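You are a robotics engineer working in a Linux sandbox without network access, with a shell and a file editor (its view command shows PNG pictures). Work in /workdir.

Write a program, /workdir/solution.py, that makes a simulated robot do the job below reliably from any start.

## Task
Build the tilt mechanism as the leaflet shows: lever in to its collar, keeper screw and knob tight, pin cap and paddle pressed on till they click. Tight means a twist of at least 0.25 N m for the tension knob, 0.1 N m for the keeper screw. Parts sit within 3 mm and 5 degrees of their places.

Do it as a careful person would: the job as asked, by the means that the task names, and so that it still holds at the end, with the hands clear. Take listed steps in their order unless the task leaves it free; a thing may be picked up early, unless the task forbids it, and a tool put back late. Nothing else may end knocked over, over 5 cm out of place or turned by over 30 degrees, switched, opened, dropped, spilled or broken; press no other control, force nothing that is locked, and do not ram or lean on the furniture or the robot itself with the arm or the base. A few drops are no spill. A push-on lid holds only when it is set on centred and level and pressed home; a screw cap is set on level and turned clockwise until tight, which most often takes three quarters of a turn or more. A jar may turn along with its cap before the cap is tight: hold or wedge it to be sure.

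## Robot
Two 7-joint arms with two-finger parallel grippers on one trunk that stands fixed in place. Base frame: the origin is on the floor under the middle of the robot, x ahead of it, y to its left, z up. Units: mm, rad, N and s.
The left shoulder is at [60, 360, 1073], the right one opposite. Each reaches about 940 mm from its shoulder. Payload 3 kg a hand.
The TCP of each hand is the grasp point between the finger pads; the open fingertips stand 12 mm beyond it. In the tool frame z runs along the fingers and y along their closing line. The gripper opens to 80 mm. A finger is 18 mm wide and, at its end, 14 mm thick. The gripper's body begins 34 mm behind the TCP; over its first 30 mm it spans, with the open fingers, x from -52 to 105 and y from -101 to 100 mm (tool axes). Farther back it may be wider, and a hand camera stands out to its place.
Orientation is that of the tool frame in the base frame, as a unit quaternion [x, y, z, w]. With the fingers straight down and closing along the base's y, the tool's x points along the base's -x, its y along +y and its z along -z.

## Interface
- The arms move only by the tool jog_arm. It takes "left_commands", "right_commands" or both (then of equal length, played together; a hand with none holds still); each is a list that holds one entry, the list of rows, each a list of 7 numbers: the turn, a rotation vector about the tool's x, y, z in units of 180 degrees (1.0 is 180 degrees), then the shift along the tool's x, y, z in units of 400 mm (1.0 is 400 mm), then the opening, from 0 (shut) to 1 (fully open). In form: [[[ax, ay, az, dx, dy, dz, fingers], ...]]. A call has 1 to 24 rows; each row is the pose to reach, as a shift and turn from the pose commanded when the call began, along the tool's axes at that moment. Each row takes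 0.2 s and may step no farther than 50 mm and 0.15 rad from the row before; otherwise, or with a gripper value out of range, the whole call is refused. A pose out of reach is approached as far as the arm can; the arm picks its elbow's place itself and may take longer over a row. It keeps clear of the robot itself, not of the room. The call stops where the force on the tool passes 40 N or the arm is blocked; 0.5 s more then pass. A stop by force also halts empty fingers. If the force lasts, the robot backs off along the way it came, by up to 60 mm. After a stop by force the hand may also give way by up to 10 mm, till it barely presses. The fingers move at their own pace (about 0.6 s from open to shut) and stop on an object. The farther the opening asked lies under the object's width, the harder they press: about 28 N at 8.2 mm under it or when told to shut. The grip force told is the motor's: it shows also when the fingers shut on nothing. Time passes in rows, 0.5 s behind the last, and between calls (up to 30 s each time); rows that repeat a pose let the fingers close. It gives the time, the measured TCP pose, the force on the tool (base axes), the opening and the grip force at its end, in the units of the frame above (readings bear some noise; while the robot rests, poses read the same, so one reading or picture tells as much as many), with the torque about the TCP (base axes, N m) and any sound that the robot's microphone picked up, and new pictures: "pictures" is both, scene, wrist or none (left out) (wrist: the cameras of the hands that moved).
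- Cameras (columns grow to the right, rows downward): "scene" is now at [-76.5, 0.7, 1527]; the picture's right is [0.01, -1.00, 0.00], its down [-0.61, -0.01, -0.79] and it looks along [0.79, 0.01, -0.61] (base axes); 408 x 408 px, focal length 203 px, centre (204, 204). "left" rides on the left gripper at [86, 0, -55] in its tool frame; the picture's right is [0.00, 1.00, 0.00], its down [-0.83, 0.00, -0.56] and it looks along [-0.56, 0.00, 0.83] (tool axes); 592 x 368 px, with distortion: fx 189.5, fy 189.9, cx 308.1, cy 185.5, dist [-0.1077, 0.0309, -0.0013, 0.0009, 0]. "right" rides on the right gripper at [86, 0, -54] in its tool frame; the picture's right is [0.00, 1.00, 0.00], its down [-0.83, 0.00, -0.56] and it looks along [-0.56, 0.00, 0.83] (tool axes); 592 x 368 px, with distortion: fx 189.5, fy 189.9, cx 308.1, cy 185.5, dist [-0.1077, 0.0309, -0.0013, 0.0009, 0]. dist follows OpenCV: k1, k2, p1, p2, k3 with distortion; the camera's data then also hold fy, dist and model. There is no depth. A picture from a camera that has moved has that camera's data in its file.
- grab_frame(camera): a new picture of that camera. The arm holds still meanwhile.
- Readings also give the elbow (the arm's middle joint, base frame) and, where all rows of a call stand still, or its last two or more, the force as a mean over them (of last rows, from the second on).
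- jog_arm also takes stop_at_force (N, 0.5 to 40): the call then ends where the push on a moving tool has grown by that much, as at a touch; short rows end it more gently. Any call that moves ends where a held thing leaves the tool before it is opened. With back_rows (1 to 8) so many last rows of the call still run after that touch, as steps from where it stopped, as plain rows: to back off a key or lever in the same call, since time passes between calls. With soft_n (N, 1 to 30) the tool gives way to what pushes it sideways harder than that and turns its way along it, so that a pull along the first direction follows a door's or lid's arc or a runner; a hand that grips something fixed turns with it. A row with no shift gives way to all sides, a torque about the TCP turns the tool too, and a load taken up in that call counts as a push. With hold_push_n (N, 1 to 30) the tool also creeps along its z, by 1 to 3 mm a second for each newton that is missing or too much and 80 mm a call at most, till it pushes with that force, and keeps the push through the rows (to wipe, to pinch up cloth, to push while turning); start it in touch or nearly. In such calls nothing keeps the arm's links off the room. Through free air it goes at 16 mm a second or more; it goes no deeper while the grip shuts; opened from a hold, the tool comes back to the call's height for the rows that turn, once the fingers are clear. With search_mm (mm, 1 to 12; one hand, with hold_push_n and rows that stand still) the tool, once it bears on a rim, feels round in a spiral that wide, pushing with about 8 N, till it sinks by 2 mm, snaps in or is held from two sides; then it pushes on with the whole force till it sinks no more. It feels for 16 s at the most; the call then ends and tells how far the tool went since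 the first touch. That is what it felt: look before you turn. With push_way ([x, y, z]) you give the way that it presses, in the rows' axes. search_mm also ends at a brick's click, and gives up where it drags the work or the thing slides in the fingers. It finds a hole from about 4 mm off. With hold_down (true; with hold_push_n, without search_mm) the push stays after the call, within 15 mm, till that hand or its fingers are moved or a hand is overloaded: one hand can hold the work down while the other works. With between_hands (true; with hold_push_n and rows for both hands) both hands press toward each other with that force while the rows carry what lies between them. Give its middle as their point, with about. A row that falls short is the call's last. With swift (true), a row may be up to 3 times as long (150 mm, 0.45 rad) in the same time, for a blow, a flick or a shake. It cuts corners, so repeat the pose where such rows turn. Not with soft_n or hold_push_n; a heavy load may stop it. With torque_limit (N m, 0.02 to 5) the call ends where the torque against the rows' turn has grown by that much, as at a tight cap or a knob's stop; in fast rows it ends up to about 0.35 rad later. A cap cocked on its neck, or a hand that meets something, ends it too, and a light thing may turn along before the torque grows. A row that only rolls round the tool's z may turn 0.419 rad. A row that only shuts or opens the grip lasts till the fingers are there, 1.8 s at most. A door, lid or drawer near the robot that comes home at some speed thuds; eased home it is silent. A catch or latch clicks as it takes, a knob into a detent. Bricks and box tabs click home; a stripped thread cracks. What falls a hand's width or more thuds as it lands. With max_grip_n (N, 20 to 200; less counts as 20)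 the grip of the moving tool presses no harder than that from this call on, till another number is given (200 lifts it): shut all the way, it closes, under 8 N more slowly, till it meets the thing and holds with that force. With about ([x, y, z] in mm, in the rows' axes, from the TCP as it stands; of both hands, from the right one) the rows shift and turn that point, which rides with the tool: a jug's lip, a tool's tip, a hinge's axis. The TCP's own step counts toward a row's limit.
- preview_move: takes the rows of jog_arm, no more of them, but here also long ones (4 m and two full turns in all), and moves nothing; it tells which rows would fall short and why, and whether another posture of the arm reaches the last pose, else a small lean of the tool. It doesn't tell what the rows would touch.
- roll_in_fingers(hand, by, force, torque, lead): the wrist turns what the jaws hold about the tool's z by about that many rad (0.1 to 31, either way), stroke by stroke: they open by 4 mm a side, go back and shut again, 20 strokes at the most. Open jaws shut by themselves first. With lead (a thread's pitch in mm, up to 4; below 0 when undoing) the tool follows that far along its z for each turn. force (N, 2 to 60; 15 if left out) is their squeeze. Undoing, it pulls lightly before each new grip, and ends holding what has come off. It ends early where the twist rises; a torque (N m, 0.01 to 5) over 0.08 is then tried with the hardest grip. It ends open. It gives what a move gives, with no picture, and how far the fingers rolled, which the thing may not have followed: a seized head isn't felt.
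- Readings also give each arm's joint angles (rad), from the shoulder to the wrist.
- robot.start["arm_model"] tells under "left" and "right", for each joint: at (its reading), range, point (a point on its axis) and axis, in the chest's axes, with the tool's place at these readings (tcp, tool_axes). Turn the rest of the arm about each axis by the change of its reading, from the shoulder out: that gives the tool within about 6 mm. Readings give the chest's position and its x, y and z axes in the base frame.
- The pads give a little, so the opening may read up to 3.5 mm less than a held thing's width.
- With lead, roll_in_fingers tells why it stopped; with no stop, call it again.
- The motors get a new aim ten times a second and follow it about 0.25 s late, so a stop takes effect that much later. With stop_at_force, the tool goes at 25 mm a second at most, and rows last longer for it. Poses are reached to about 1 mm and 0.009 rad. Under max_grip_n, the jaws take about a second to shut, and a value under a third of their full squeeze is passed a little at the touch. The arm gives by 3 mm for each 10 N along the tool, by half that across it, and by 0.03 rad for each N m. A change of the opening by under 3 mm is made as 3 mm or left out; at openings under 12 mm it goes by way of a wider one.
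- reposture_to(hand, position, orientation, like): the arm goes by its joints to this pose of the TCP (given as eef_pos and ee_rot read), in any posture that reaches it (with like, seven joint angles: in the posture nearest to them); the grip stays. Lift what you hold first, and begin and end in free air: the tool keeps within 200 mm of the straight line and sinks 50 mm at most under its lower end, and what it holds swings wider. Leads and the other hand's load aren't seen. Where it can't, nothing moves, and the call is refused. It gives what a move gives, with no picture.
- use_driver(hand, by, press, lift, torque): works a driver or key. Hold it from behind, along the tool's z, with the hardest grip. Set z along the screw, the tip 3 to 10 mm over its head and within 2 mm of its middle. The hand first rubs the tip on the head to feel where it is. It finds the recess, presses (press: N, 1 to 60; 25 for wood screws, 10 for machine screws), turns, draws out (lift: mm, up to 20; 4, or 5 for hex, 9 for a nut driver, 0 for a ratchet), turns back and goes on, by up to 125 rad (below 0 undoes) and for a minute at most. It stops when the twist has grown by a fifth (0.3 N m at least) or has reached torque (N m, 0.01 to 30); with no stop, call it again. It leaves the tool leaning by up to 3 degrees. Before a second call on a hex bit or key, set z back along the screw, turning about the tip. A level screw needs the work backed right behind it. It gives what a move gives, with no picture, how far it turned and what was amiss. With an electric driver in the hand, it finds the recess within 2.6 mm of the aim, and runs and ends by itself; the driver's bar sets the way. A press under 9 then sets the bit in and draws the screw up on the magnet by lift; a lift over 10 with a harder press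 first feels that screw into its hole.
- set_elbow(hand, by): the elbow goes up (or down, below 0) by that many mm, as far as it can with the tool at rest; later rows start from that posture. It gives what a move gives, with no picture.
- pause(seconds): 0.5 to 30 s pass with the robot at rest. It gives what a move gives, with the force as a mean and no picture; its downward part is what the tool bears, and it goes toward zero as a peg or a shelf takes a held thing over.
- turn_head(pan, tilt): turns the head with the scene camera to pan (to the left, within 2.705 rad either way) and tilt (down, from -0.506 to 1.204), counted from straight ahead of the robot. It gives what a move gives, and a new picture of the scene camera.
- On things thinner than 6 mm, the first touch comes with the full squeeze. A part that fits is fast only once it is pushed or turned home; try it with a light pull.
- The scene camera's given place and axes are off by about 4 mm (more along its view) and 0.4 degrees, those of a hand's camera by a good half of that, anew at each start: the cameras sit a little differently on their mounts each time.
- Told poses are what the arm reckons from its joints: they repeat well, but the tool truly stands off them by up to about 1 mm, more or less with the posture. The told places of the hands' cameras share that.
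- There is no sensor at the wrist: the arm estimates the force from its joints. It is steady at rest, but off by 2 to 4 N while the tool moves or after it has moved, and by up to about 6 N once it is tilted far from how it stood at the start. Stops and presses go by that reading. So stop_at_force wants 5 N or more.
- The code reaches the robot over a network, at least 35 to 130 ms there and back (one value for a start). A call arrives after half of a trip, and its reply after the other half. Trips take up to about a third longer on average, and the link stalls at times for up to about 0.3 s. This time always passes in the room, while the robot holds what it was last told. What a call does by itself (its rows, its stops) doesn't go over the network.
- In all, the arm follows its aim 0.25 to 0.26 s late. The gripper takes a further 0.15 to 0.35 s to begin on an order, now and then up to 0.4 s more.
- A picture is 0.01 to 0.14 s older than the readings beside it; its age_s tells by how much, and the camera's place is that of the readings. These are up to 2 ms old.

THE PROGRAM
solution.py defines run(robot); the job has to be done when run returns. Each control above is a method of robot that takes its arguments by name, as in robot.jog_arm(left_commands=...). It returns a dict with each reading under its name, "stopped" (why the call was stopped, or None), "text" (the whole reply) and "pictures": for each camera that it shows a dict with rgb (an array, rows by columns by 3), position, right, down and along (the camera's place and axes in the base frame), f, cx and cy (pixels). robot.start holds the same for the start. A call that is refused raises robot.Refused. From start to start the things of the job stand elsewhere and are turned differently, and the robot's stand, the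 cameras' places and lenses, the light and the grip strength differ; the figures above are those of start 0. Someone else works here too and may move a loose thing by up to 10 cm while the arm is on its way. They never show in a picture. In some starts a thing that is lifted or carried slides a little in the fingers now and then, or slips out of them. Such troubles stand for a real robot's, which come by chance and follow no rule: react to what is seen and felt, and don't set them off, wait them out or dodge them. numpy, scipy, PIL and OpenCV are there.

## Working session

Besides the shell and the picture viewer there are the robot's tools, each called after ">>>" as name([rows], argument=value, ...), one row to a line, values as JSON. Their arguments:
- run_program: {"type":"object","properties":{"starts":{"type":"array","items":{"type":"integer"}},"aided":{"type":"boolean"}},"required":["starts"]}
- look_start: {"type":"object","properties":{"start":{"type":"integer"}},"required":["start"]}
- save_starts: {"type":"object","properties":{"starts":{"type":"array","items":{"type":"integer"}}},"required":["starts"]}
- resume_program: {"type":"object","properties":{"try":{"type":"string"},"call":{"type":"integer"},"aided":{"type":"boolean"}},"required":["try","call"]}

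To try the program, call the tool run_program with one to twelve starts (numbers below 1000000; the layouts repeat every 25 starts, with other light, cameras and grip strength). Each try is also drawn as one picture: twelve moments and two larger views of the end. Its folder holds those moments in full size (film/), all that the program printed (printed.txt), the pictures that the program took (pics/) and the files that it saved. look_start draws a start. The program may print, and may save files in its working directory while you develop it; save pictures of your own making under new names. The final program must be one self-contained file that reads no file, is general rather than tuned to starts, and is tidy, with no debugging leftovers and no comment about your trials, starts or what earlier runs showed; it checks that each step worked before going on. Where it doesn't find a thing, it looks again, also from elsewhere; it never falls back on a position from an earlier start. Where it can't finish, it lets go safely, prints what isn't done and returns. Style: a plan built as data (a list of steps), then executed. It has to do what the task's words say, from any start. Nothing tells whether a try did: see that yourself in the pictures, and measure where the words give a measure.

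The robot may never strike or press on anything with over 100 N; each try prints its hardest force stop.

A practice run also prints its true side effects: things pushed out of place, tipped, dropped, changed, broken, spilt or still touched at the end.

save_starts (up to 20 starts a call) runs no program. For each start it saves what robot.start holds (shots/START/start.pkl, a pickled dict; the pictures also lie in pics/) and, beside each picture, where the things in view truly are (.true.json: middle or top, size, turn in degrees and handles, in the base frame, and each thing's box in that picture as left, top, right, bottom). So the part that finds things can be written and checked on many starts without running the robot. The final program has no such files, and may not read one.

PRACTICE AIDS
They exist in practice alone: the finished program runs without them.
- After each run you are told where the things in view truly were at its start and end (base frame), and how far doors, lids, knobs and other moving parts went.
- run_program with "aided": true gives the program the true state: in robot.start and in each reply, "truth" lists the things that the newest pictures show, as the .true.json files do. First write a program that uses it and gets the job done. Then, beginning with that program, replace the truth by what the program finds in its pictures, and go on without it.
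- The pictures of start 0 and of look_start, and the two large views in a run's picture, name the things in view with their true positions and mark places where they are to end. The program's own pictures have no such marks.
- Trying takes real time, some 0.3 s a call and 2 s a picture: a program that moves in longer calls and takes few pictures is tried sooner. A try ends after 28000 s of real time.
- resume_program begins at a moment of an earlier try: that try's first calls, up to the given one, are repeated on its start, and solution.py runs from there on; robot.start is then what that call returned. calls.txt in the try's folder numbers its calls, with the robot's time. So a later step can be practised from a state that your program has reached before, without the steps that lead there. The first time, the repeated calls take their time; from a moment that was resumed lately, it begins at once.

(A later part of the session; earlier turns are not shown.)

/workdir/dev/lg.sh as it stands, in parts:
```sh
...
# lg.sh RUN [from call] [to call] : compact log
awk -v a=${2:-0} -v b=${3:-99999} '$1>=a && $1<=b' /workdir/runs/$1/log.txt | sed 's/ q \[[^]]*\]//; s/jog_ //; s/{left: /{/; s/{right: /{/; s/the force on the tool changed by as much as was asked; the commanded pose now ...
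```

>>> run_program(starts=[0,1,2,3,4,5,6,7,8,9,10,11], aided=true)

```text
start 0: the program ran to its end; ended at 1371 s after 536 calls; force stops 0; side effects: none; picture: runs/030_start0/film.png
truly, at the start (base frame, mm): mechanism plate middle [790.0, 40.0, 790.0], turned -90.0 degrees; rubber stop middle [793.0, 190.0, 756.0], turned -55.0 degrees; rocker housing middle [883.0, 233.0, 787.0], turned 175.0 degrees; pivot pin middle [626.0, 321.0, 763.0], turned -180.0 degrees; tension spring middle [742.0, 238.0, 769.0], turned -172.0 degrees; spring sleeve middle [668.0, 465.0, 764.0], turned -113.0 degrees; spring washer middle [755.0, 325.0, 758.0], turned -90.0 degrees; height lever middle [621.0, -190.0, 763.0], turned -180.0 degrees; lever keeper middle [678.0, -375.0, 769.0], turned 100.0 degrees; short gas lift middle [682.0, -240.0, 777.0], turned 0.0 degrees; pin cap middle [793.0, -341.0, 757.0], turned -54.0 degrees; tension knob middle [799.0, 399.0, 770.0], turned 126.0 degrees; keeper screw middle [626.0, -462.0, 744.0], turned 16.0 degrees; height paddle middle [763.0, -249.0, 757.0], turned 97.0 degrees
truly, at the end (base frame, mm): mechanism plate middle [691.0, 55.0, 790.0], turned -100.0 degrees; rocker housing middle [705.0, 53.0, 808.0], turned -100.0 degrees; pivot pin middle [697.0, 55.0, 791.0], turned -10.0 degrees; tension spring middle [755.0, 45.0, 794.0], turned 164.0 degrees; spring sleeve middle [754.0, 44.0, 793.0], turned 29.0 degrees; spring washer middle [754.0, 44.0, 816.0], turned -144.0 degrees; height lever middle [634.0, -5.0, 799.0], turned 166.0 degrees; lever keeper middle [625.0, 21.0, 808.0], turned -101.0 degrees; short gas lift middle [671.0, 59.0, 921.0], turned -18.0 degrees; pin cap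 middle [689.0, 12.0, 791.0], turned 170.0 degrees; tension knob middle [755.0, 44.0, 840.0], turned 55.0 degrees; keeper screw middle [609.0, 24.0, 804.0], turned 27.0 degrees; height paddle middle [613.0, -130.0, 797.0], turned 128.0 degrees
18 The tilt mechanism is built.

start 1: the program ran to its end; ended at 1354 s after 546 calls; force stops 0; side effects: none; picture: runs/030_start1/film.png
truly, at the start (base frame, mm): mechanism plate middle [787.0, 156.0, 790.0], turned -91.0 degrees; rubber stop middle [672.0, 409.0, 756.0], turned 87.0 degrees; rocker housing middle [745.0, 308.0, 787.0], turned -94.0 degrees; pivot pin middle [628.0, 440.0, 763.0], turned 179.0 degrees; tension spring middle [833.0, 404.0, 769.0], turned -6.0 degrees; spring sleeve middle [731.0, 504.0, 767.0], turned -91.0 degrees; spring washer middle [757.0, 442.0, 758.0], turned -91.0 degrees; height lever middle [614.0, -71.0, 763.0], turned 179.0 degrees; lever keeper middle [735.0, -237.0, 769.0], turned -179.0 degrees; short gas lift middle [674.0, -122.0, 777.0], turned -1.0 degrees; pin cap middle [697.0, -251.0, 757.0], turned -127.0 degrees; tension knob middle [573.0, 552.0, 765.0], turned -74.0 degrees; keeper screw middle [664.0, -312.0, 753.0], turned 12.0 degrees; height paddle middle [755.0, -132.0, 757.0], turned 93.0 degrees; cross screwdriver middle [827.0, -135.0, 764.0], turned -91.0 degrees; mechanism parts board middle [756.0, 117.0, 757.0], turned -91.0 degrees
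truly, at the end (base frame, mm): mechanism plate middle [688.0, 172.0, 790.0], turned -101.0 degrees; rocker housing middle [703.0, 170.0, 808.0], turned -101.0 degrees; pivot pin middle [695.0, 173.0, 791.0], turned 169.0 degrees; tension spring middle [752.0, 161.0, 794.0], turned -47.0 degrees; spring sleeve middle [753.0, 162.0, 792.0], turned -11.0 degrees; spring washer middle [751.0, 160.0, 816.0], turned -101.0 degrees; height lever middle [631.0, 113.0, 799.0], turned 166.0 degrees; lever keeper middle [651.0, 131.0, 803.0], turned -102.0 degrees; short gas lift middle [673.0, -122.0, 777.0], turned -1.0 degrees; pin cap middle [686.0, 130.0, 791.0], turned 169.0 degrees; tension knob middle [752.0, 160.0, 840.0], turned -151.0 degrees; keeper screw middle [606.0, 142.0, 804.0], turned -163.0 degrees; height paddle middle [755.0, -132.0, 757.0], turned 86.0 degrees; cross screwdriver middle [625.0, 317.0, 764.0], turned -3.0 degrees
10   trouble: the left hand did not get through: stopped in row 17 (left hand): the held thing left the tool; the commanded pose is now the measured one
13   trouble: the screw does not go in
14   trouble: the keeper screw is not down and tight (the bit has found no recess)
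14   trouble: the tip of the screwdriver is not to be seen
14   trouble: there is no way to take the screwdriver
14   trouble: there is no way to take the screwdriver
14   trouble: there is no way to take the screwdriver
18 Not done: tighten the keeper screw; put the screwdriver back; press the paddle on; stand the gas lift in the socket; take the hands away

start 2: the program ran to its end; ended at 1309 s after 499 calls; force stops 0; side effects: none; picture: runs/030_start2/film.png
truly, at the start (base frame, mm): mechanism plate middle [798.0, 141.0, 790.0], turned -89.0 degrees; rubber stop middle [837.0, 315.0, 756.0], turned -48.0 degrees; rocker housing middle [701.0, 299.0, 787.0], turned -89.0 degrees; pivot pin middle [630.0, 419.0, 763.0], turned -179.0 degrees; tension spring middle [845.0, 413.0, 769.0], turned -106.0 degrees; spring sleeve middle [703.0, 543.0, 767.0], turned -46.0 degrees; spring washer middle [759.0, 425.0, 758.0], turned -89.0 degrees; height lever middle [632.0, -92.0, 763.0], turned -179.0 degrees; lever keeper middle [740.0, 9.0, 769.0], turned -149.0 degrees; short gas lift middle [694.0, -141.0, 777.0], turned 1.0 degrees; pin cap middle [732.0, -282.0, 757.0], turned 96.0 degrees; tension knob middle [788.0, 497.0, 770.0], turned -55.0 degrees; keeper screw middle [614.0, -334.0, 753.0], turned 26.0 degrees; height paddle middle [775.0, -149.0, 757.0], turned 95.0 degrees; mechanism parts board middle [769.0, 100.0, 757.0], turned -89.0 degrees; cross screwdriver middle [847.0, -149.0, 764.0], turned -89.0 degrees
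truly, at the end (base frame, mm): mechanism plate middle [698.0, 154.0, 790.0], turned -99.0 degrees; rocker housing middle [713.0, 152.0, 808.0], turned -99.0 degrees; tension spring middle [762.0, 144.0, 794.0], turned -130.0 degrees; spring sleeve middle [761.0, 144.0, 792.0], turned 125.0 degrees; spring washer middle [762.0, 143.0, 816.0], turned -159.0 degrees; height lever middle [643.0, 93.0, 799.0], turned 168.0 degrees; lever keeper middle [634.0, 119.0, 808.0], turned -99.0 degrees; short gas lift middle [693.0, -141.0, 777.0], turned 1.0 degrees; pin cap middle [698.0, 111.0, 791.0], turned -9.0 degrees; tension knob middle [762.0, 144.0, 840.0], turned -113.0 degrees; keeper screw middle [617.0, 121.0, 808.0], turned -83.0 degrees; height paddle middle [775.0, -149.0, 757.0], turned 88.0 degrees
14   trouble: the keeper screw is not down and tight (the bit has found no recess)
14   trouble: the keeper screw is not down and tight (the bit has left its recess)
14   trouble: the keeper screw is not down and tight (the bit has left its recess)
14   trouble: the keeper screw is not down and tight (the bit has left its recess)
14   trouble: the keeper screw is not down and tight (the bit has left its recess)
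18 Not done: tighten the keeper screw; put the screwdriver back; press the paddle on; stand the gas lift in the socket; take the hands away

start 3: the program ran to its end; ended at 1054 s after 448 calls; force stops 0; side effects: none; picture: runs/030_start3/film.png
truly, at the start (base frame, mm): mechanism plate middle [778.0, 61.0, 790.0], turned 86.0 degrees; rubber stop middle [829.0, 363.0, 756.0], turned 136.0 degrees; rocker housing middle [701.0, 205.0, 787.0], turned -91.0 degrees; pivot pin middle [634.0, 327.0, 763.0], turned 179.0 degrees; tension spring middle [823.0, 274.0, 769.0], turned -175.0 degrees; spring sleeve middle [854.0, 440.0, 767.0], turned 24.0 degrees; spring washer middle [763.0, 328.0, 758.0], turned -91.0 degrees; height lever middle [619.0, -184.0, 763.0], turned 179.0 degrees; lever keeper middle [721.0, -398.0, 769.0], turned -110.0 degrees; short gas lift middle [679.0, -235.0, 777.0], turned -1.0 degrees; pin cap middle [750.0, -346.0, 757.0], turned -91.0 degrees; tension knob middle [617.0, 430.0, 770.0], turned -41.0 degrees; keeper screw middle [552.0, -212.0, 744.0], turned -31.0 degrees; height paddle middle [760.0, -246.0, 757.0], turned 92.0 degrees; cross screwdriver middle [832.0, -248.0, 764.0], turned -91.0 degrees; mechanism parts board middle [762.0, 3.0, 757.0], turned -91.0 degrees
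truly, at the end (base frame, mm): mechanism plate middle [695.0, 55.0, 790.0], turned -100.0 degrees; rocker housing middle [709.0, 53.0, 808.0], turned -100.0 degrees; pivot pin middle [701.0, 56.0, 791.0], turned -10.0 degrees; tension spring middle [758.0, 45.0, 794.0], turned 160.0 degrees; spring sleeve middle [759.0, 44.0, 792.0], turned -106.0 degrees; spring washer middle [759.0, 44.0, 816.0], turned -115.0 degrees; height lever middle [637.0, -4.0, 799.0], turned 166.0 degrees; lever keeper middle [628.0, 20.0, 808.0], turned -100.0 degrees; short gas lift middle [678.0, -235.0, 777.0], turned -1.0 degrees; pin cap middle [693.0, 12.0, 791.0], turned 170.0 degrees; tension knob middle [759.0, 44.0, 840.0], turned -39.0 degrees; keeper screw middle [583.0, 25.0, 774.0], turned -104.0 degrees; height paddle middle [760.0, -246.0, 757.0], turned 100.0 degrees
14   trouble: the keeper screw is not down and tight (the twist has grown)
14   trouble: the left hand did not get through: stopped in row 1 (left hand): the force on the tool changed by as much as was asked; the commanded pose now lies on the row's line, as far along as the tool got
14   trouble: the left hand did not get through: stopped in row 1 (left hand): the force on the tool changed by as much as was asked; the commanded pose now lies on the row's line, as far along as the tool got
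14   trouble: the left hand did not get through: stopped in row 1 (left hand): the force on the tool changed by as much as was asked; the commanded pose now lies on the row's line, as far along as the tool got
14   trouble: the left hand did not get through: stopped in row 1 (left hand): the force on the tool changed by as much as was asked; the commanded pose now lies on the row's line, as far along as the tool got
15   trouble: the left hand did not get through: stopped in row 4 (left hand): the force on the tool changed by as much as was asked; the commanded pose now lies on the row's line, as far along as the tool got
18 Not done: tighten the keeper screw; put the screwdriver back; press the paddle on; stand the gas lift in the socket; take the hands away

start 4: the program ran to its end; ended at 690 s after 336 calls; force stops 4, the hardest at 81 N; side effects: none; picture: runs/030_start4/film.png
truly, at the start (base frame, mm): mechanism plate middle [797.0, 143.0, 790.0], turned -89.0 degrees; rubber stop middle [677.0, 261.0, 756.0], turned -46.0 degrees; rocker housing middle [711.0, 320.0, 787.0], turned -89.0 degrees; pivot pin middle [627.0, 421.0, 763.0], turned -179.0 degrees; tension spring middle [823.0, 278.0, 769.0], turned -116.0 degrees; spring sleeve middle [801.0, 515.0, 767.0], turned -76.0 degrees; spring washer middle [756.0, 427.0, 758.0], turned -89.0 degrees; height lever middle [632.0, -90.0, 763.0], turned -179.0 degrees; lever keeper middle [713.0, -304.0, 769.0], turned -89.0 degrees; short gas lift middle [695.0, -139.0, 777.0], turned 1.0 degrees; pin cap middle [815.0, -296.0, 757.0], turned 156.0 degrees; tension knob middle [601.0, 508.0, 770.0], turned -87.0 degrees; height paddle middle [776.0, -146.0, 757.0], turned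 95.0 degrees; cross screwdriver middle [848.0, -146.0, 764.0], turned -89.0 degrees
truly, at the end (base frame, mm): mechanism plate middle [700.0, 159.0, 790.0], turned -98.0 degrees; rocker housing middle [714.0, 157.0, 808.0], turned -98.0 degrees; pivot pin middle [706.0, 160.0, 791.0], turned 172.0 degrees; tension spring middle [824.0, 278.0, 769.0], turned -116.0 degrees; spring sleeve middle [801.0, 516.0, 767.0], turned -76.0 degrees; spring washer middle [757.0, 428.0, 758.0], turned -89.0 degrees; height lever middle [633.0, -89.0, 763.0], turned -179.0 degrees; lever keeper middle [713.0, -303.0, 769.0], turned -89.0 degrees; short gas lift middle [694.0, -138.0, 777.0], turned 1.0 degrees; pin cap middle [708.0, 116.0, 778.0], turned -13.0 degrees; tension knob middle [616.0, 639.0, 761.0], turned -36.0 degrees; keeper screw middle [776.0, -359.0, 748.0], turned -107.0 degrees; height paddle middle [776.0, -146.0, 757.0], turned 89.0 degrees
6   trouble: the right hand did not get through: stopped in row 8 (right hand): the held thing left the tool; the commanded pose is now the measured one
6   trouble: the cap has not clicked
6   trouble: the cap has not clicked
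6   trouble: the cap has not clicked
6   trouble: the cap has not clicked
18 Not done: press the pin cap on; set the spring over the stud; set the sleeve over the spring; lay the washer on the spring; screw the tension knob on tight; push the lever in to its collar; set the keeper over the lever; set the keeper screw in its hole; tighten the keeper screw; put the screwdriver back; press the paddle on; stand the gas lift in the socket; take the hands away

start 5: the program ran to its end; ended at 1447 s after 567 calls; force stops 0; side effects: none; picture: runs/030_start5/film.png
truly, at the start (base frame, mm): mechanism plate middle [801.0, 56.0, 790.0], turned 90.0 degrees; rubber stop middle [872.0, 332.0, 756.0], turned 140.0 degrees; rocker housing middle [704.0, 193.0, 787.0], turned -91.0 degrees; pivot pin middle [636.0, 315.0, 763.0], turned 179.0 degrees; tension spring middle [890.0, 245.0, 769.0], turned -18.0 degrees; spring sleeve middle [611.0, 455.0, 764.0], turned -32.0 degrees; spring washer middle [765.0, 317.0, 758.0], turned -91.0 degrees; height lever middle [625.0, -196.0, 763.0], turned 179.0 degrees; lever keeper middle [737.0, -393.0, 769.0], turned -27.0 degrees; short gas lift middle [686.0, -247.0, 777.0], turned 0.0 degrees; pin cap middle [780.0, -404.0, 757.0], turned -160.0 degrees; tension knob middle [764.0, 434.0, 770.0], turned -114.0 degrees; keeper screw middle [617.0, -352.0, 753.0], turned 146.0 degrees; height paddle middle [767.0, -257.0, 757.0], turned 94.0 degrees; cross screwdriver middle [839.0, -259.0, 764.0], turned -91.0 degrees; mechanism parts board middle [767.0, -8.0, 757.0], turned -91.0 degrees
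truly, at the end (base frame, mm): mechanism plate middle [697.0, 46.0, 790.0], turned -101.0 degrees; rocker housing middle [712.0, 44.0, 808.0], turned -101.0 degrees; pivot pin middle [703.0, 48.0, 791.0], turned 169.0 degrees; tension spring middle [761.0, 34.0, 794.0], turned -55.0 degrees; spring sleeve middle [762.0, 35.0, 792.0], turned 94.0 degrees; spring washer middle [760.0, 34.0, 816.0], turned -145.0 degrees; height lever middle [640.0, -13.0, 799.0], turned 166.0 degrees; lever keeper middle [631.0, 12.0, 808.0], turned -101.0 degrees; short gas lift middle [685.0, -247.0, 777.0], turned -1.0 degrees; pin cap middle [695.0, 4.0, 791.0], turned -11.0 degrees; tension knob middle [761.0, 34.0, 840.0], turned 178.0 degrees; keeper screw middle [615.0, 16.0, 807.0], turned 74.0 degrees; height paddle middle [767.0, -257.0, 757.0], turned 86.0 degrees
3   trouble: the stop is no longer where it was
14   trouble: the keeper screw is not down and tight (the bit has found no recess)
14   trouble: the keeper screw is not down and tight (the bit has left its recess)
14   trouble: the keeper screw is not down and tight (the bit has left its recess)
14   trouble: the keeper screw is not down and tight (the bit has left its recess)
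14   trouble: the keeper screw is not down and tight (the bit has found no recess)
18 Not done: tighten the keeper screw; put the screwdriver back; press the paddle on; stand the gas lift in the socket; take the hands away

start 6: the program ran to its end; ended at 1380 s after 545 calls; force stops 0; side effects: none; picture: runs/030_start6/film.png
truly, at the start (base frame, mm): mechanism plate middle [790.0, 90.0, 790.0], turned -90.0 degrees; rubber stop middle [666.0, 316.0, 756.0], turned -2.0 degrees; rocker housing middle [695.0, 250.0, 787.0], turned -90.0 degrees; pivot pin middle [626.0, 371.0, 763.0], turned -180.0 degrees; tension spring middle [805.0, 368.0, 769.0], turned -98.0 degrees; spring sleeve middle [839.0, 483.0, 767.0], turned 41.0 degrees; spring washer middle [755.0, 375.0, 758.0], turned -90.0 degrees; height lever middle [621.0, -140.0, 763.0], turned -180.0 degrees; lever keeper middle [793.0, -112.0, 769.0], turned 176.0 degrees; short gas lift middle [682.0, -190.0, 777.0], turned 0.0 degrees; pin cap middle [780.0, -302.0, 757.0], turned 22.0 degrees; tension knob middle [662.0, 516.0, 765.0], turned 74.0 degrees; keeper screw middle [577.0, -279.0, 744.0], turned 148.0 degrees; height paddle middle [763.0, -199.0, 757.0], turned 94.0 degrees; cross screwdriver middle [835.0, -200.0, 764.0], turned -90.0 degrees; mechanism parts board middle [760.0, 50.0, 757.0], turned -90.0 degrees
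truly, at the end (base frame, mm): mechanism plate middle [690.0, 106.0, 790.0], turned -100.0 degrees; rocker housing middle [704.0, 103.0, 808.0], turned -100.0 degrees; pivot pin middle [696.0, 107.0, 791.0], turned -10.0 degrees; tension spring middle [754.0, 95.0, 794.0], turned -138.0 degrees; spring sleeve middle [754.0, 94.0, 792.0], turned -89.0 degrees; spring washer middle [754.0, 94.0, 816.0], turned -115.0 degrees; height lever middle [633.0, 46.0, 799.0], turned 167.0 degrees; lever keeper middle [625.0, 70.0, 808.0], turned -99.0 degrees; short gas lift middle [681.0, -190.0, 777.0], turned 0.0 degrees; pin cap middle [689.0, 63.0, 791.0], turned 170.0 degrees; tension knob middle [754.0, 95.0, 840.0], turned -23.0 degrees; keeper screw middle [609.0, 74.0, 808.0], turned 58.0 degrees; height paddle middle [763.0, -199.0, 757.0], turned 101.0 degrees
14   trouble: the keeper screw is not down and tight (the bit has found no recess)
14   trouble: the keeper screw is not down and tight (the bit has left its recess)
14   trouble: the keeper screw is not down and tight (the bit has left its recess)
14   trouble: the keeper screw is not down and tight (the bit has left its recess)
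14   trouble: the keeper screw is not down and tight (the bit has left its recess)
18 Not done: tighten the keeper screw; put the screwdriver back; press the paddle on; stand the gas lift in the socket; take the hands away

start 7: the program ran to its end; ended at 1473 s after 582 calls; force stops 0; side effects: none; picture: runs/030_start7/film.png
truly, at the start (base frame, mm): mechanism plate middle [790.0, 40.0, 790.0], turned -90.0 degrees; rubber stop middle [875.0, 160.0, 756.0], turned -20.0 degrees; rocker housing middle [728.0, 210.0, 787.0], turned -120.0 degrees; pivot pin middle [626.0, 321.0, 763.0], turned -180.0 degrees; tension spring middle [685.0, 328.0, 769.0], turned -90.0 degrees; spring sleeve middle [650.0, 423.0, 767.0], turned -44.0 degrees; spring washer middle [755.0, 325.0, 758.0], turned -90.0 degrees; height lever middle [621.0, -190.0, 763.0], turned -180.0 degrees; lever keeper middle [694.0, -386.0, 769.0], turned 63.0 degrees; short gas lift middle [682.0, -240.0, 777.0], turned 0.0 degrees; pin cap middle [766.0, -178.0, 757.0], turned 175.0 degrees; tension knob middle [847.0, 422.0, 770.0], turned -44.0 degrees; keeper screw middle [702.0, -436.0, 753.0], turned 141.0 degrees; height paddle middle [763.0, -249.0, 757.0], turned 94.0 degrees; cross screwdriver middle [835.0, -250.0, 764.0], turned -90.0 degrees; mechanism parts board middle [760.0, 0.0, 757.0], turned -90.0 degrees
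truly, at the end (base frame, mm): mechanism plate middle [689.0, 55.0, 790.0], turned -100.0 degrees; rocker housing middle [704.0, 53.0, 808.0], turned -100.0 degrees; pivot pin middle [696.0, 56.0, 791.0], turned -9.0 degrees; tension spring middle [754.0, 44.0, 794.0], turned -83.0 degrees; spring sleeve middle [754.0, 44.0, 793.0], turned 96.0 degrees; spring washer middle [753.0, 44.0, 816.0], turned -115.0 degrees; height lever middle [633.0, -5.0, 799.0], turned 166.0 degrees; lever keeper middle [624.0, 21.0, 808.0], turned -100.0 degrees; short gas lift middle [669.0, 58.0, 921.0], turned -14.0 degrees; pin cap middle [689.0, 13.0, 791.0], turned -10.0 degrees; tension knob middle [753.0, 44.0, 840.0], turned -177.0 degrees; keeper screw middle [608.0, 23.0, 804.0], turned -174.0 degrees; height paddle middle [611.0, -130.0, 797.0], turned 90.0 degrees
truly, parts that move: spares box inner wall turns from 90 (shut) to 0 (open) degrees: 0 at the start, 0 to 0 on the way, 0 at the end
3   trouble: the left hand did not get through: stopped in row 8 (left hand): the held thing left the tool; the commanded pose is now the measured one
18 The tilt mechanism is built.

start 8: the program ran to its end; ended at 1288 s after 517 calls; force stops 0; side effects: none; picture: runs/030_start8/film.png
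truly, at the start (base frame, mm): mechanism plate middle [822.0, 128.0, 790.0], turned -91.0 degrees; rubber stop middle [822.0, 295.0, 756.0], turned -95.0 degrees; rocker housing middle [695.0, 300.0, 787.0], turned -90.0 degrees; pivot pin middle [626.0, 421.0, 763.0], turned -180.0 degrees; tension spring middle [836.0, 383.0, 769.0], turned 147.0 degrees; spring sleeve middle [633.0, 523.0, 767.0], turned 38.0 degrees; spring washer middle [755.0, 425.0, 758.0], turned -90.0 degrees; height lever middle [621.0, -90.0, 763.0], turned -180.0 degrees; lever keeper middle [688.0, -281.0, 769.0], turned 87.0 degrees; short gas lift middle [682.0, -140.0, 777.0], turned 0.0 degrees; pin cap middle [775.0, -82.0, 757.0], turned -156.0 degrees; tension knob middle [762.0, 538.0, 770.0], turned 33.0 degrees; height paddle middle [763.0, -149.0, 757.0], turned 96.0 degrees; cross screwdriver middle [835.0, -150.0, 764.0], turned -90.0 degrees; mechanism parts board middle [760.0, 100.0, 757.0], turned -90.0 degrees
truly, at the end (base frame, mm): mechanism plate middle [689.0, 156.0, 790.0], turned -100.0 degrees; rocker housing middle [703.0, 153.0, 808.0], turned -100.0 degrees; tension spring middle [752.0, 145.0, 794.0], turned 105.0 degrees; spring sleeve middle [753.0, 144.0, 792.0], turned 163.0 degrees; spring washer middle [752.0, 144.0, 816.0], turned -129.0 degrees; height lever middle [632.0, 96.0, 799.0], turned 166.0 degrees; lever keeper middle [624.0, 122.0, 808.0], turned -101.0 degrees; short gas lift middle [681.0, -140.0, 777.0], turned 0.0 degrees; pin cap middle [688.0, 113.0, 791.0], turned -10.0 degrees; tension knob middle [753.0, 145.0, 840.0], turned 8.0 degrees; keeper screw middle [607.0, 124.0, 809.0], turned 165.0 degrees; height paddle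 middle [741.0, -225.0, 757.0], turned 99.0 degrees
14   trouble: the keeper screw is not down and tight (the bit has found no recess)
14   trouble: the keeper screw is not down and tight (the bit has left its recess)
14   trouble: the keeper screw is not down and tight (the bit has left its recess)
14   trouble: the keeper screw is not down and tight (the bit has left its recess)
14   trouble: the keeper screw is not down and tight (the bit has left its recess)
18 Not done: tighten the keeper screw; put the screwdriver back; press the paddle on; stand the gas lift in the socket; take the hands away

start 9: the program ran to its end; ended at 1524 s after 575 calls; force stops 0; side effects: none; picture: runs/030_start9/film.png
truly, at the start (base frame, mm): mechanism plate middle [790.0, 90.0, 790.0], turned -90.0 degrees; rubber stop middle [687.0, 220.0, 756.0], turned -64.0 degrees; rocker housing middle [858.0, 242.0, 787.0], turned -96.0 degrees; pivot pin middle [626.0, 371.0, 763.0], turned -180.0 degrees; tension spring middle [810.0, 378.0, 769.0], turned 109.0 degrees; spring sleeve middle [576.0, 263.0, 765.0], turned -79.0 degrees; spring washer middle [755.0, 375.0, 758.0], turned -90.0 degrees; height lever middle [621.0, -140.0, 763.0], turned -180.0 degrees; lever keeper middle [687.0, -321.0, 769.0], turned 103.0 degrees; short gas lift middle [682.0, -190.0, 777.0], turned 0.0 degrees; pin cap middle [787.0, -136.0, 757.0], turned -179.0 degrees; tension knob middle [787.0, 462.0, 770.0], turned -113.0 degrees; keeper screw middle [616.0, -390.0, 753.0], turned -169.0 degrees; height paddle middle [763.0, -199.0, 757.0], turned 96.0 degrees; mechanism parts board middle [760.0, 50.0, 757.0], turned -90.0 degrees
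truly, at the end (base frame, mm): mechanism plate middle [689.0, 103.0, 790.0], turned -100.0 degrees; rocker housing middle [704.0, 101.0, 808.0], turned -100.0 degrees; pivot pin middle [696.0, 104.0, 791.0], turned 170.0 degrees; tension spring middle [753.0, 92.0, 794.0], turned 55.0 degrees; spring sleeve middle [754.0, 92.0, 792.0], turned -170.0 degrees; spring washer middle [753.0, 92.0, 816.0], turned -169.0 degrees; height lever middle [633.0, 43.0, 799.0], turned 166.0 degrees; lever keeper middle [624.0, 69.0, 808.0], turned -101.0 degrees; short gas lift middle [669.0, 107.0, 921.0], turned -25.0 degrees; pin cap middle [688.0, 61.0, 791.0], turned -10.0 degrees; tension knob middle [754.0, 92.0, 840.0], turned -176.0 degrees; keeper screw middle [608.0, 71.0, 804.0], turned 135.0 degrees; height paddle middle [612.0, -82.0, 797.0], turned 28.0 degrees
13   trouble: the right hand did not get through: out of reach
14   trouble: the keeper screw is not down and tight (the bit has found no recess)
18 The tilt mechanism is built.

start 10: the program ran to its end; ended at 1987 s after 844 calls; force stops 0; side effects: none; picture: runs/030_start10/film.png
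truly, at the start (base frame, mm): mechanism plate middle [838.0, 19.0, 790.0], turned -170.0 degrees; rubber stop middle [656.0, 120.0, 756.0], turned -17.0 degrees; rocker housing middle [695.0, 200.0, 787.0], turned -90.0 degrees; pivot pin middle [626.0, 321.0, 763.0], turned -180.0 degrees; tension spring middle [820.0, 357.0, 769.0], turned 137.0 degrees; spring sleeve middle [672.0, 445.0, 767.0], turned 139.0 degrees; spring washer middle [755.0, 325.0, 758.0], turned -90.0 degrees; height lever middle [621.0, -190.0, 763.0], turned -180.0 degrees; lever keeper middle [765.0, -408.0, 769.0], turned -44.0 degrees; short gas lift middle [682.0, -240.0, 777.0], turned 0.0 degrees; pin cap middle [781.0, -342.0, 757.0], turned -54.0 degrees; tension knob middle [753.0, 405.0, 770.0], turned -90.0 degrees; keeper screw middle [572.0, -258.0, 744.0], turned 90.0 degrees; height paddle middle [763.0, -249.0, 757.0], turned 97.0 degrees; cross screwdriver middle [835.0, -250.0, 764.0], turned -90.0 degrees
truly, at the end (base frame, mm): mechanism plate middle [689.0, 56.0, 790.0], turned -100.0 degrees; rocker housing middle [704.0, 53.0, 808.0], turned -100.0 degrees; pivot pin middle [696.0, 56.0, 791.0], turned 170.0 degrees; tension spring middle [752.0, 44.0, 794.0], turned 101.0 degrees; spring sleeve middle [753.0, 44.0, 792.0], turned -36.0 degrees; spring washer middle [753.0, 44.0, 816.0], turned -55.0 degrees; height lever middle [632.0, -4.0, 799.0], turned -6.0 degrees; lever keeper middle [624.0, 21.0, 808.0], turned -101.0 degrees; short gas lift middle [669.0, 59.0, 921.0], turned -47.0 degrees; pin cap middle [688.0, 13.0, 791.0], turned 170.0 degrees; tension knob middle [753.0, 44.0, 840.0], turned 166.0 degrees; keeper screw middle [607.0, 24.0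, 804.0], turned -6.0 degrees; height paddle middle [610.0, -129.0, 797.0], turned 167.0 degrees
3   trouble: the left hand did not get through: stopped in row 3 (left hand): the held thing left the tool; the commanded pose is now the measured one
3   trouble: the left hand did not get hold of the stop
8   trouble: the sleeve did not stay in the left hand
8   trouble: the left hand did not get through: stopped in row 5 (left hand): the held thing left the tool; the commanded pose is now the measured one
12   trouble: the keeper does not go in
13   trouble: the right hand did not get through: stopped in row 13 (right hand): the held thing left the tool; the commanded pose is now the measured one
13   trouble: the right hand did not get through: stopped in row 10 (right hand): the held thing left the tool; the commanded pose is now the measured one
13   trouble: the right hand did not get through: out of reach
13   trouble: the screw does not go in
14   trouble: the keeper screw is not down and tight (the bit has found no recess)
18 The tilt mechanism is built.

start 11: the program ran to its end; ended at 1440 s after 568 calls; force stops 0; side effects: none; picture: runs/030_start11/film.png
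truly, at the start (base frame, mm): mechanism plate middle [855.0, 19.0, 790.0], turned 176.0 degrees; rubber stop middle [703.0, 32.0, 756.0], turned 122.0 degrees; rocker housing middle [656.0, 186.0, 787.0], turned -102.0 degrees; pivot pin middle [626.0, 321.0, 763.0], turned -180.0 degrees; tension spring middle [818.0, 260.0, 769.0], turned 159.0 degrees; spring sleeve middle [714.0, 437.0, 767.0], turned 169.0 degrees; spring washer middle [755.0, 325.0, 758.0], turned -90.0 degrees; height lever middle [621.0, -190.0, 763.0], turned -180.0 degrees; lever keeper middle [770.0, -401.0, 769.0], turned 139.0 degrees; short gas lift middle [682.0, -240.0, 777.0], turned 1.0 degrees; pin cap middle [793.0, -318.0, 757.0], turned 147.0 degrees; tension knob middle [851.0, 419.0, 770.0], turned -132.0 degrees; keeper screw middle [704.0, -443.0, 753.0], turned 60.0 degrees; height paddle middle [763.0, -249.0, 757.0], turned 98.0 degrees; cross screwdriver middle [835.0, -250.0, 764.0], turned -90.0 degrees; mechanism parts board middle [760.0, 0.0, 757.0], turned -90.0 degrees
truly, at the end (base frame, mm): mechanism plate middle [690.0, 53.0, 790.0], turned -100.0 degrees; rocker housing middle [704.0, 51.0, 808.0], turned -99.0 degrees; pivot pin middle [696.0, 54.0, 791.0], turned -10.0 degrees; tension spring middle [754.0, 42.0, 794.0], turned 135.0 degrees; spring sleeve middle [755.0, 42.0, 792.0], turned -20.0 degrees; spring washer middle [753.0, 43.0, 816.0], turned -115.0 degrees; height lever middle [633.0, -7.0, 799.0], turned 166.0 degrees; lever keeper middle [624.0, 18.0, 808.0], turned -101.0 degrees; short gas lift middle [669.0, 56.0, 921.0], turned -18.0 degrees; pin cap middle [689.0, 11.0, 791.0], turned -10.0 degrees; tension knob middle [754.0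, 42.0, 840.0], turned 92.0 degrees; keeper screw middle [608.0, 21.0, 804.0], turned 178.0 degrees; height paddle middle [612.0, -132.0, 797.0], turned 146.0 degrees
18 The tilt mechanism is built.
```

```bash
cd /workdir
cat dev/lg.sh; for s in 0 2 3 5 6 8 9; do echo "== $s"; grep " use_ " runs/030_start$s/log.txt | sed 's/{[^}]*}//; s/ q \[[^]]*\]//; s/drive_screw.*//' | cut -c1-420 | head -4; done
```

```text
#!/bin/sh
# lg.sh RUN [from call] [to call] : compact log
awk -v a=${2:-0} -v b=${3:-99999} '$1>=a && $1<=b' /workdir/runs/$1/log.txt | sed 's/ q \[[^]]*\]//; s/jog_ //; s/{left: /{/; s/{right: /{/; s/the force on the tool changed by as much as was asked; the commanded pose now lies on the row.s line, as far along as the tool got/TOUCH/; s/stopped in row/row/; s/ (left hand)//; s/ (right hand)//; s/-0\.0,/0,/g; s/0\.0,/0,/g; s/, /,/g; s/  */ /g' | awk '{n=split($NF,p,">"); if(n>3){$NF=p[n-2]">"p[n-1]">"p[n]} print}' | cut -c1-${W:-230}
== 0
 438 1087.2 l use_  p [607.2, 24.9, 993.1] z [0.01, 0.01, -1.0] F [0.1, 1.3, -0.9] op 29.0  ['turned: 17.61'] 
 439 1141.0 l use_  p [605.7, 23.4, 989.5] z [-0.01, 0.03, -1.0] F [0.4, -0.3, -1.9] op 29.0  ['turned: 16.022'] 
 440 1173.6 l use_  p [606.2, 22.1, 983.7] z [-0.02, -0.0, -1.0] F [0.6, 0.4, 0.3] op 29.0 STOP:the twist has grown ['turned: 3.159', 'stopped: the twist has grown'] 
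== 2
 408 1022.6 l use_  p [613.6, 115.1, 984.5] z [0.03, 0.02, -1.0] F [0.6, 1.0, -1.3] op 29.0 STOP:the bit has found no recess ['turned: 3.683', 'stopped: the bit has found no recess'] 
 424 1065.8 l use_  p [621.0, 115.5, 989.9] z [0.06, -0.0, -1.0] F [-0.2, -0.2, 0.5] op 29.0 STOP:the bit has left its recess ['turned: 2.129', 'stopped: the bit has left its recess'] 
 440 1151.2 l use_  p [624.8, 121.4, 988.6] z [0.04, 0.02, -1.0] F [0.6, 1.1, -0.8] op 29.0 STOP:the bit has left its recess ['turned: 0.89', 'stopped: the bit has left its recess'] 
 456 1200.8 l use_  p [621.5, 122.1, 988.4] z [0.06, 0.0, -1.0] F [0.4, 0.9, 0.9] op 29.0 STOP:the bit has left its recess ['turned: 0.785', 'stopped: the bit has left its recess'] 
== 3
 418  994.2 l use_  p [609.8, 28.8, 981.1] z [-0.0, 0.01, -1.0] F [-0.3, 0.3, 2.0] op 28.8 STOP:the twist has grown ['turned: 0.75', 'stopped: the twist has grown'] 
== 5
 479 1153.8 l use_  p [611.8, 14.9, 996.5] z [0.03, 0.01, -1.0] F [0.9, -0.3, -1.3] op 28.8  ['turned: 4.032'] 
 480 1166.1 l use_  p [614.3, 16.6, 992.6] z [0.03, 0.01, -1.0] F [1.7, -2.2, -1.4] op 28.8 STOP:the bit has found no recess ['turned: 0.0', 'stopped: the bit has found no recess'] 
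 495 1209.6 l use_  p [616.2, 7.3, 990.7] z [0.05, -0.0, -1.0] F [1.0, -2.2, 2.3] op 28.8 STOP:the bit has left its recess ['turned: 3.159', 'stopped: the bit has left its recess'] 
 511 1251.9 l use_  p [614.5, 29.6, 990.1] z [-0.0, 0.02, -1.0] F [1.0, -1.0, 1.2] op 29.1 STOP:the bit has left its recess ['turned: 0.611', 'stopped: the bit has left its recess'] 
== 6
 456 1119.8 l use_  p [606.4, 77.2, 993.4] z [0.03, 0.01, -1.0] F [3.3, -1.5, -1.0] op 29.5 STOP:the bit has found no recess ['turned: 4.381', 'stopped: the bit has found no recess'] 
 472 1193.9 l use_  p [613.5, 73.0, 985.4] z [0.01, 0.03, -1.0] F [0.9, 0.7, 0.7] op 29.0 STOP:the bit has left its recess ['turned: 0.785', 'stopped: the bit has left its recess'] 
 489 1236.6 l use_  p [601.9, 88.0, 991.1] z [0.02, 0.0, -1.0] F [1.7, -0.4, 2.8] op 29.0 STOP:the bit has left its recess ['turned: 0.611', 'stopped: the bit has left its recess'] 
 503 1279.5 l use_  p [612.7, 84.0, 991.0] z [0.02, 0.0, -1.0] F [1.0, -0.3, 2.6] op 29.0 STOP:the bit has left its recess ['turned: 0.611', 'stopped: the bit has left its recess'] 
== 8
 433 1074.7 l use_  p [599.3, 120.4, 986.2] z [0.01, 0.03, -1.0] F [-0.6, -0.9, 2.4] op 29.0 STOP:the bit has found no recess ['turned: 2.112', 'stopped: the bit has found no recess'] 
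 448 1120.7 l use_  p [615.7, 125.3, 992.2] z [-0.03, -0.01, -1.0] F [0.1, -1.5, 2.4] op 29.0 STOP:the bit has left its recess ['turned: 0.593', 'stopped: the bit has left its recess'] 
 464 1161.1 l use_  p [612.5, 129.8, 992.2] z [-0.02, -0.01, -1.0] F [-0.2, -1.6, 3.5] op 29.0 STOP:the bit has left its recess ['turned: 0.593', 'stopped: the bit has left its recess'] 
 478 1197.2 l use_  p [607.0, 134.5, 991.8] z [-0.01, -0.04, -1.0] F [0.2, -1.1, 2.6] op 29.0 STOP:the bit has left its recess ['turned: 0.611', 'stopped: the bit has left its recess'] 
== 9
 460 1142.7 l use_  p [603.6, 70.0, 995.4] z [0.03, 0.02, -1.0] F [-1.2, 0.9, -1.7] op 29.1  ['turned: 4.032'] 
 461 1158.5 l use_  p [595.9, 67.5, 987.2] z [0.03, 0.02, -1.0] F [-0.6, 0.2, -0.5] op 29.1 STOP:the bit has found no recess ['turned: 0.0', 'stopped: the bit has found no recess'] 
 476 1236.3 l use_  p [605.9, 72.1, 993.7] z [0.01, -0.0, -1.0] F [-1.3, -0.5, -1.4] op 29.0  ['turned: 10.367'] 
 477 1285.5 l use_  p [605.9, 71.5, 991.7] z [-0.0, 0.0, -1.0] F [-0.6, 0.9, -1.9] op 29.0  ['turned: 13.928'] 
```

```bash
cd /workdir; W=210 sh dev/lg.sh 030_start2 392 426 | cut -c1-210
```

```text
392 937.3 l {11,saf: 8} p [619.5,14.7,1028.5] z [0,-0.79,-0.61] F [-0.8,1.2,0.4] op 46.1 take_driver>hand_over>feel
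393 938.7 l {3} p [619.4,14.8,1027.5] z [0.01,-0.79,-0.61] F [0.3,1.3,0.1] op 30.7 take_driver>hand_over>fingers
394 940.3 r {3} p [620.1,-15.7,1011.7] z [0,0.81,-0.59] F [-2.1,-1.8,-0.5] op 46.1 hand_over>let_go>fingers
395 942.8 r {9,saf: 12} p [620.2,-51.6,1037.9] z [0,0.81,-0.59] F [-2.1,-1.8,-0.9] op 46.1 hand_over>let_go>feel
 396 944.2 r {4} p [620.3,-92.1,1067.2] z [0,0.81,-0.59] F [-1.5,-1.6,-2.1] op 46.1 drive_screw>take_driver>hand_over
397 948.5 r {18} p [469.3,-420.6,1039.6] z [0.01,0,-1.0] F [-1.6,0,-0.7] op 46.1 park>travel>follow
398 953.0 l {18} p [725.5,329.3,953.8] z [0.01,-0.01,-1.0] F [-0.1,1.6,-1.1] op 30.7 approach>travel>follow
399 956.9 l {24,saf: 5} p [726.2,329.2,927.1] z [0,-0.01,-1.0] F [-1.1,1.3,-0.4] op 30.7 STOP:row 16: TOUCH take_driver>sight_tip>feel
 400 958.6 l {5} p [725.0,329.0,972.2] z [0,-0.01,-1.0] F [-0.4,1.4,-3.1] op 30.7 drive_screw>take_driver>sight_tip
 401 958.6 l LOOK drive_screw>take_driver>sight_tip
402 962.8 l {15} p [618.9,119.3,1021.6] z [-0.03,-0.02,-1.0] F [-0.8,1.0,-1.2] op 30.7 approach>travel>follow
 403 963.6 l {1} p [614.3,116.1,1020.9] z [0,0,-1.0] F [1.1,2.1,-2.5] op 30.7 drive_screw
 404 963.6 l LOOK drive_screw>take_aim
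 404 963.6 FIT fit_plate plate shots [404] sup 0.59 n 570 moved [-1.5,1.0,-1.5] turned [0,0,-0.1] err[-0.7,0.8,-1.5] dyaw 0.2 tilt 0
 405 965.4 l {5,saf: 6} p [611.0,116.7,1007.3] z [0,0,-1.0] F [-0.2,1.4,-1.2] op 30.7 drive_screw>feel
 406 965.4 l LOOK drive_screw>take_aim
 406 965.4 FIT fit_plate plate shots [406] sup 0.59 n 578 moved [0,-0.2,-1.6] turned [0,0,-0.1] err[-0.7,0.6,-1.5] dyaw 0.1 tilt 0
 407 966.6 l {2,saf: 6} p [611.0,116.4,1002.0] z [0,0,-1.0] F [-0.3,1.1,-1.3] op 30.7 drive_screw>feel
 408 1022.6 l use_ {hand: left,by: 60,press: 10,lift: 4,torque: 0.3} p [613.6,115.1,984.5] z [0.03,0.02,-1.0] F [0.6,1.0,-1.3] op 29.0 STOP:the bit has found no recess ['turned: 3.683','stopped: the bit has fou
 409 1024.1 l {10,saf: 5} p [613.6,114.9,984.6] z [0.03,0.03,-1.0] F [-0.4,1.3,0.8] op 29.0 STOP:row 5: TOUCH drive_screw>feel
 410 1026.4 l {8,saf: 15} p [613.2,115.1,1014.3] z [0.03,0.02,-1.0] F [-0.6,1.3,-4.0] op 29.0 drive_screw>feel
 410 1026.4 TROUBLE the keeper screw is not down and tight (the bit has found no recess) drive_screw
 410 1026.4 PRINT trouble: the keeper screw is not down and tight (the bit has found no recess)
411 1028.2 l {1,saf: np.float64(13.97397041007472)} p [613.1,114.8,1030.2] z [0.03,0.02,-1.0] F [1.1,1.0,-3.9] op 29.0 approach>travel>follow
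412 1033.7 l {24} p [725.3,328.8,1063.5] z [-0.02,-0.03,-1.0] F [0.5,0.6,-1.5] op 29.0 approach>travel>follow
413 1035.5 l {6} p [726.5,329.1,951.7] z [-0.02,-0.03,-1.0] F [0,0.7,-1.4] op 29.0 approach>travel>follow
414 1039.2 l {24,saf: 5} p [726.6,329.0,926.5] z [-0.02,-0.03,-1.0] F [0.1,0.9,-0.7] op 29.0 STOP:row 16: TOUCH take_driver>sight_tip>feel
 415 1040.8 l {5} p [725.7,329.0,970.7] z [-0.02,-0.03,-1.0] F [-0.4,1.0,-3.0] op 29.0 drive_screw>take_driver>sight_tip
 416 1040.8 l LOOK drive_screw>take_driver>sight_tip
417 1045.0 l {15} p [617.6,121.2,1028.6] z [-0.05,0.03,-1.0] F [0.3,0.9,-0.7] op 29.0 approach>travel>follow
418 1046.2 l {1,saf: np.float64(11.825287828578611)} p [617.4,121.3,1014.5] z [-0.05,0.03,-1.0] F [0.1,1.2,-0.3] op 29.0 approach>travel>follow
 419 1047.1 l {1} p [608.8,125.8,1013.8] z [0,0,-1.0] F [0.5,1.1,-2.7] op 29.0 drive_screw
 420 1047.1 l LOOK drive_screw>take_aim
 420 1047.1 FIT fit_plate plate shots [420] sup 0.55 n 553 moved [-0.3,-0.2,-1.5] turned [0,0,0.1] err[-1.1,0.4,-1.4] dyaw 0.2 tilt 0
 421 1049.0 l {6,saf: 6} p [608.8,125.5,998.3] z [0,0,-1.0] F [0,0.4,-1.0] op 29.0 drive_screw>feel
 422 1049.0 l LOOK drive_screw>take_aim
 422 1049.0 FIT fit_plate plate shots [422] sup 0.59 n 539 moved [-0.1,0.2,-1.4] turned [0,0,0.0] err[-1.1,0.5,-1.3] dyaw 0.2 tilt 0
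 423 1050.2 l {2,saf: 6} p [608.8,125.5,994.1] z [0,0,-1.0] F [1.4,1.4,-0.9] op 29.0 drive_screw>feel
 424 1065.8 l use_ {hand: left,by: 60,press: 10,lift: 4,torque: 0.3} p [621.0,115.5,989.9] z [0.06,0,-1.0] F [-0.2,-0.2,0.5] op 29.0 STOP:the bit has left its recess ['turned: 2.129','stopped: the bit has left 
 425 1067.3 l {10,saf: 5} p [621.2,115.6,989.9] z [0.06,0,-1.0] F [-0.7,0,-0.6] op 29.0 STOP:row 4: TOUCH drive_screw>feel
 426 1069.5 l {8,saf: 15} p [621.1,115.7,1019.5] z [0.06,0,-1.0] F [-1.0,0.5,-3.1] op 29.0 drive_screw>feel
 426 1069.5 TROUBLE the keeper screw is not down and tight (the bit has left its recess) drive_screw
 426 1069.5 PRINT trouble: the keeper screw is not down and tight (the bit has left its recess)
```

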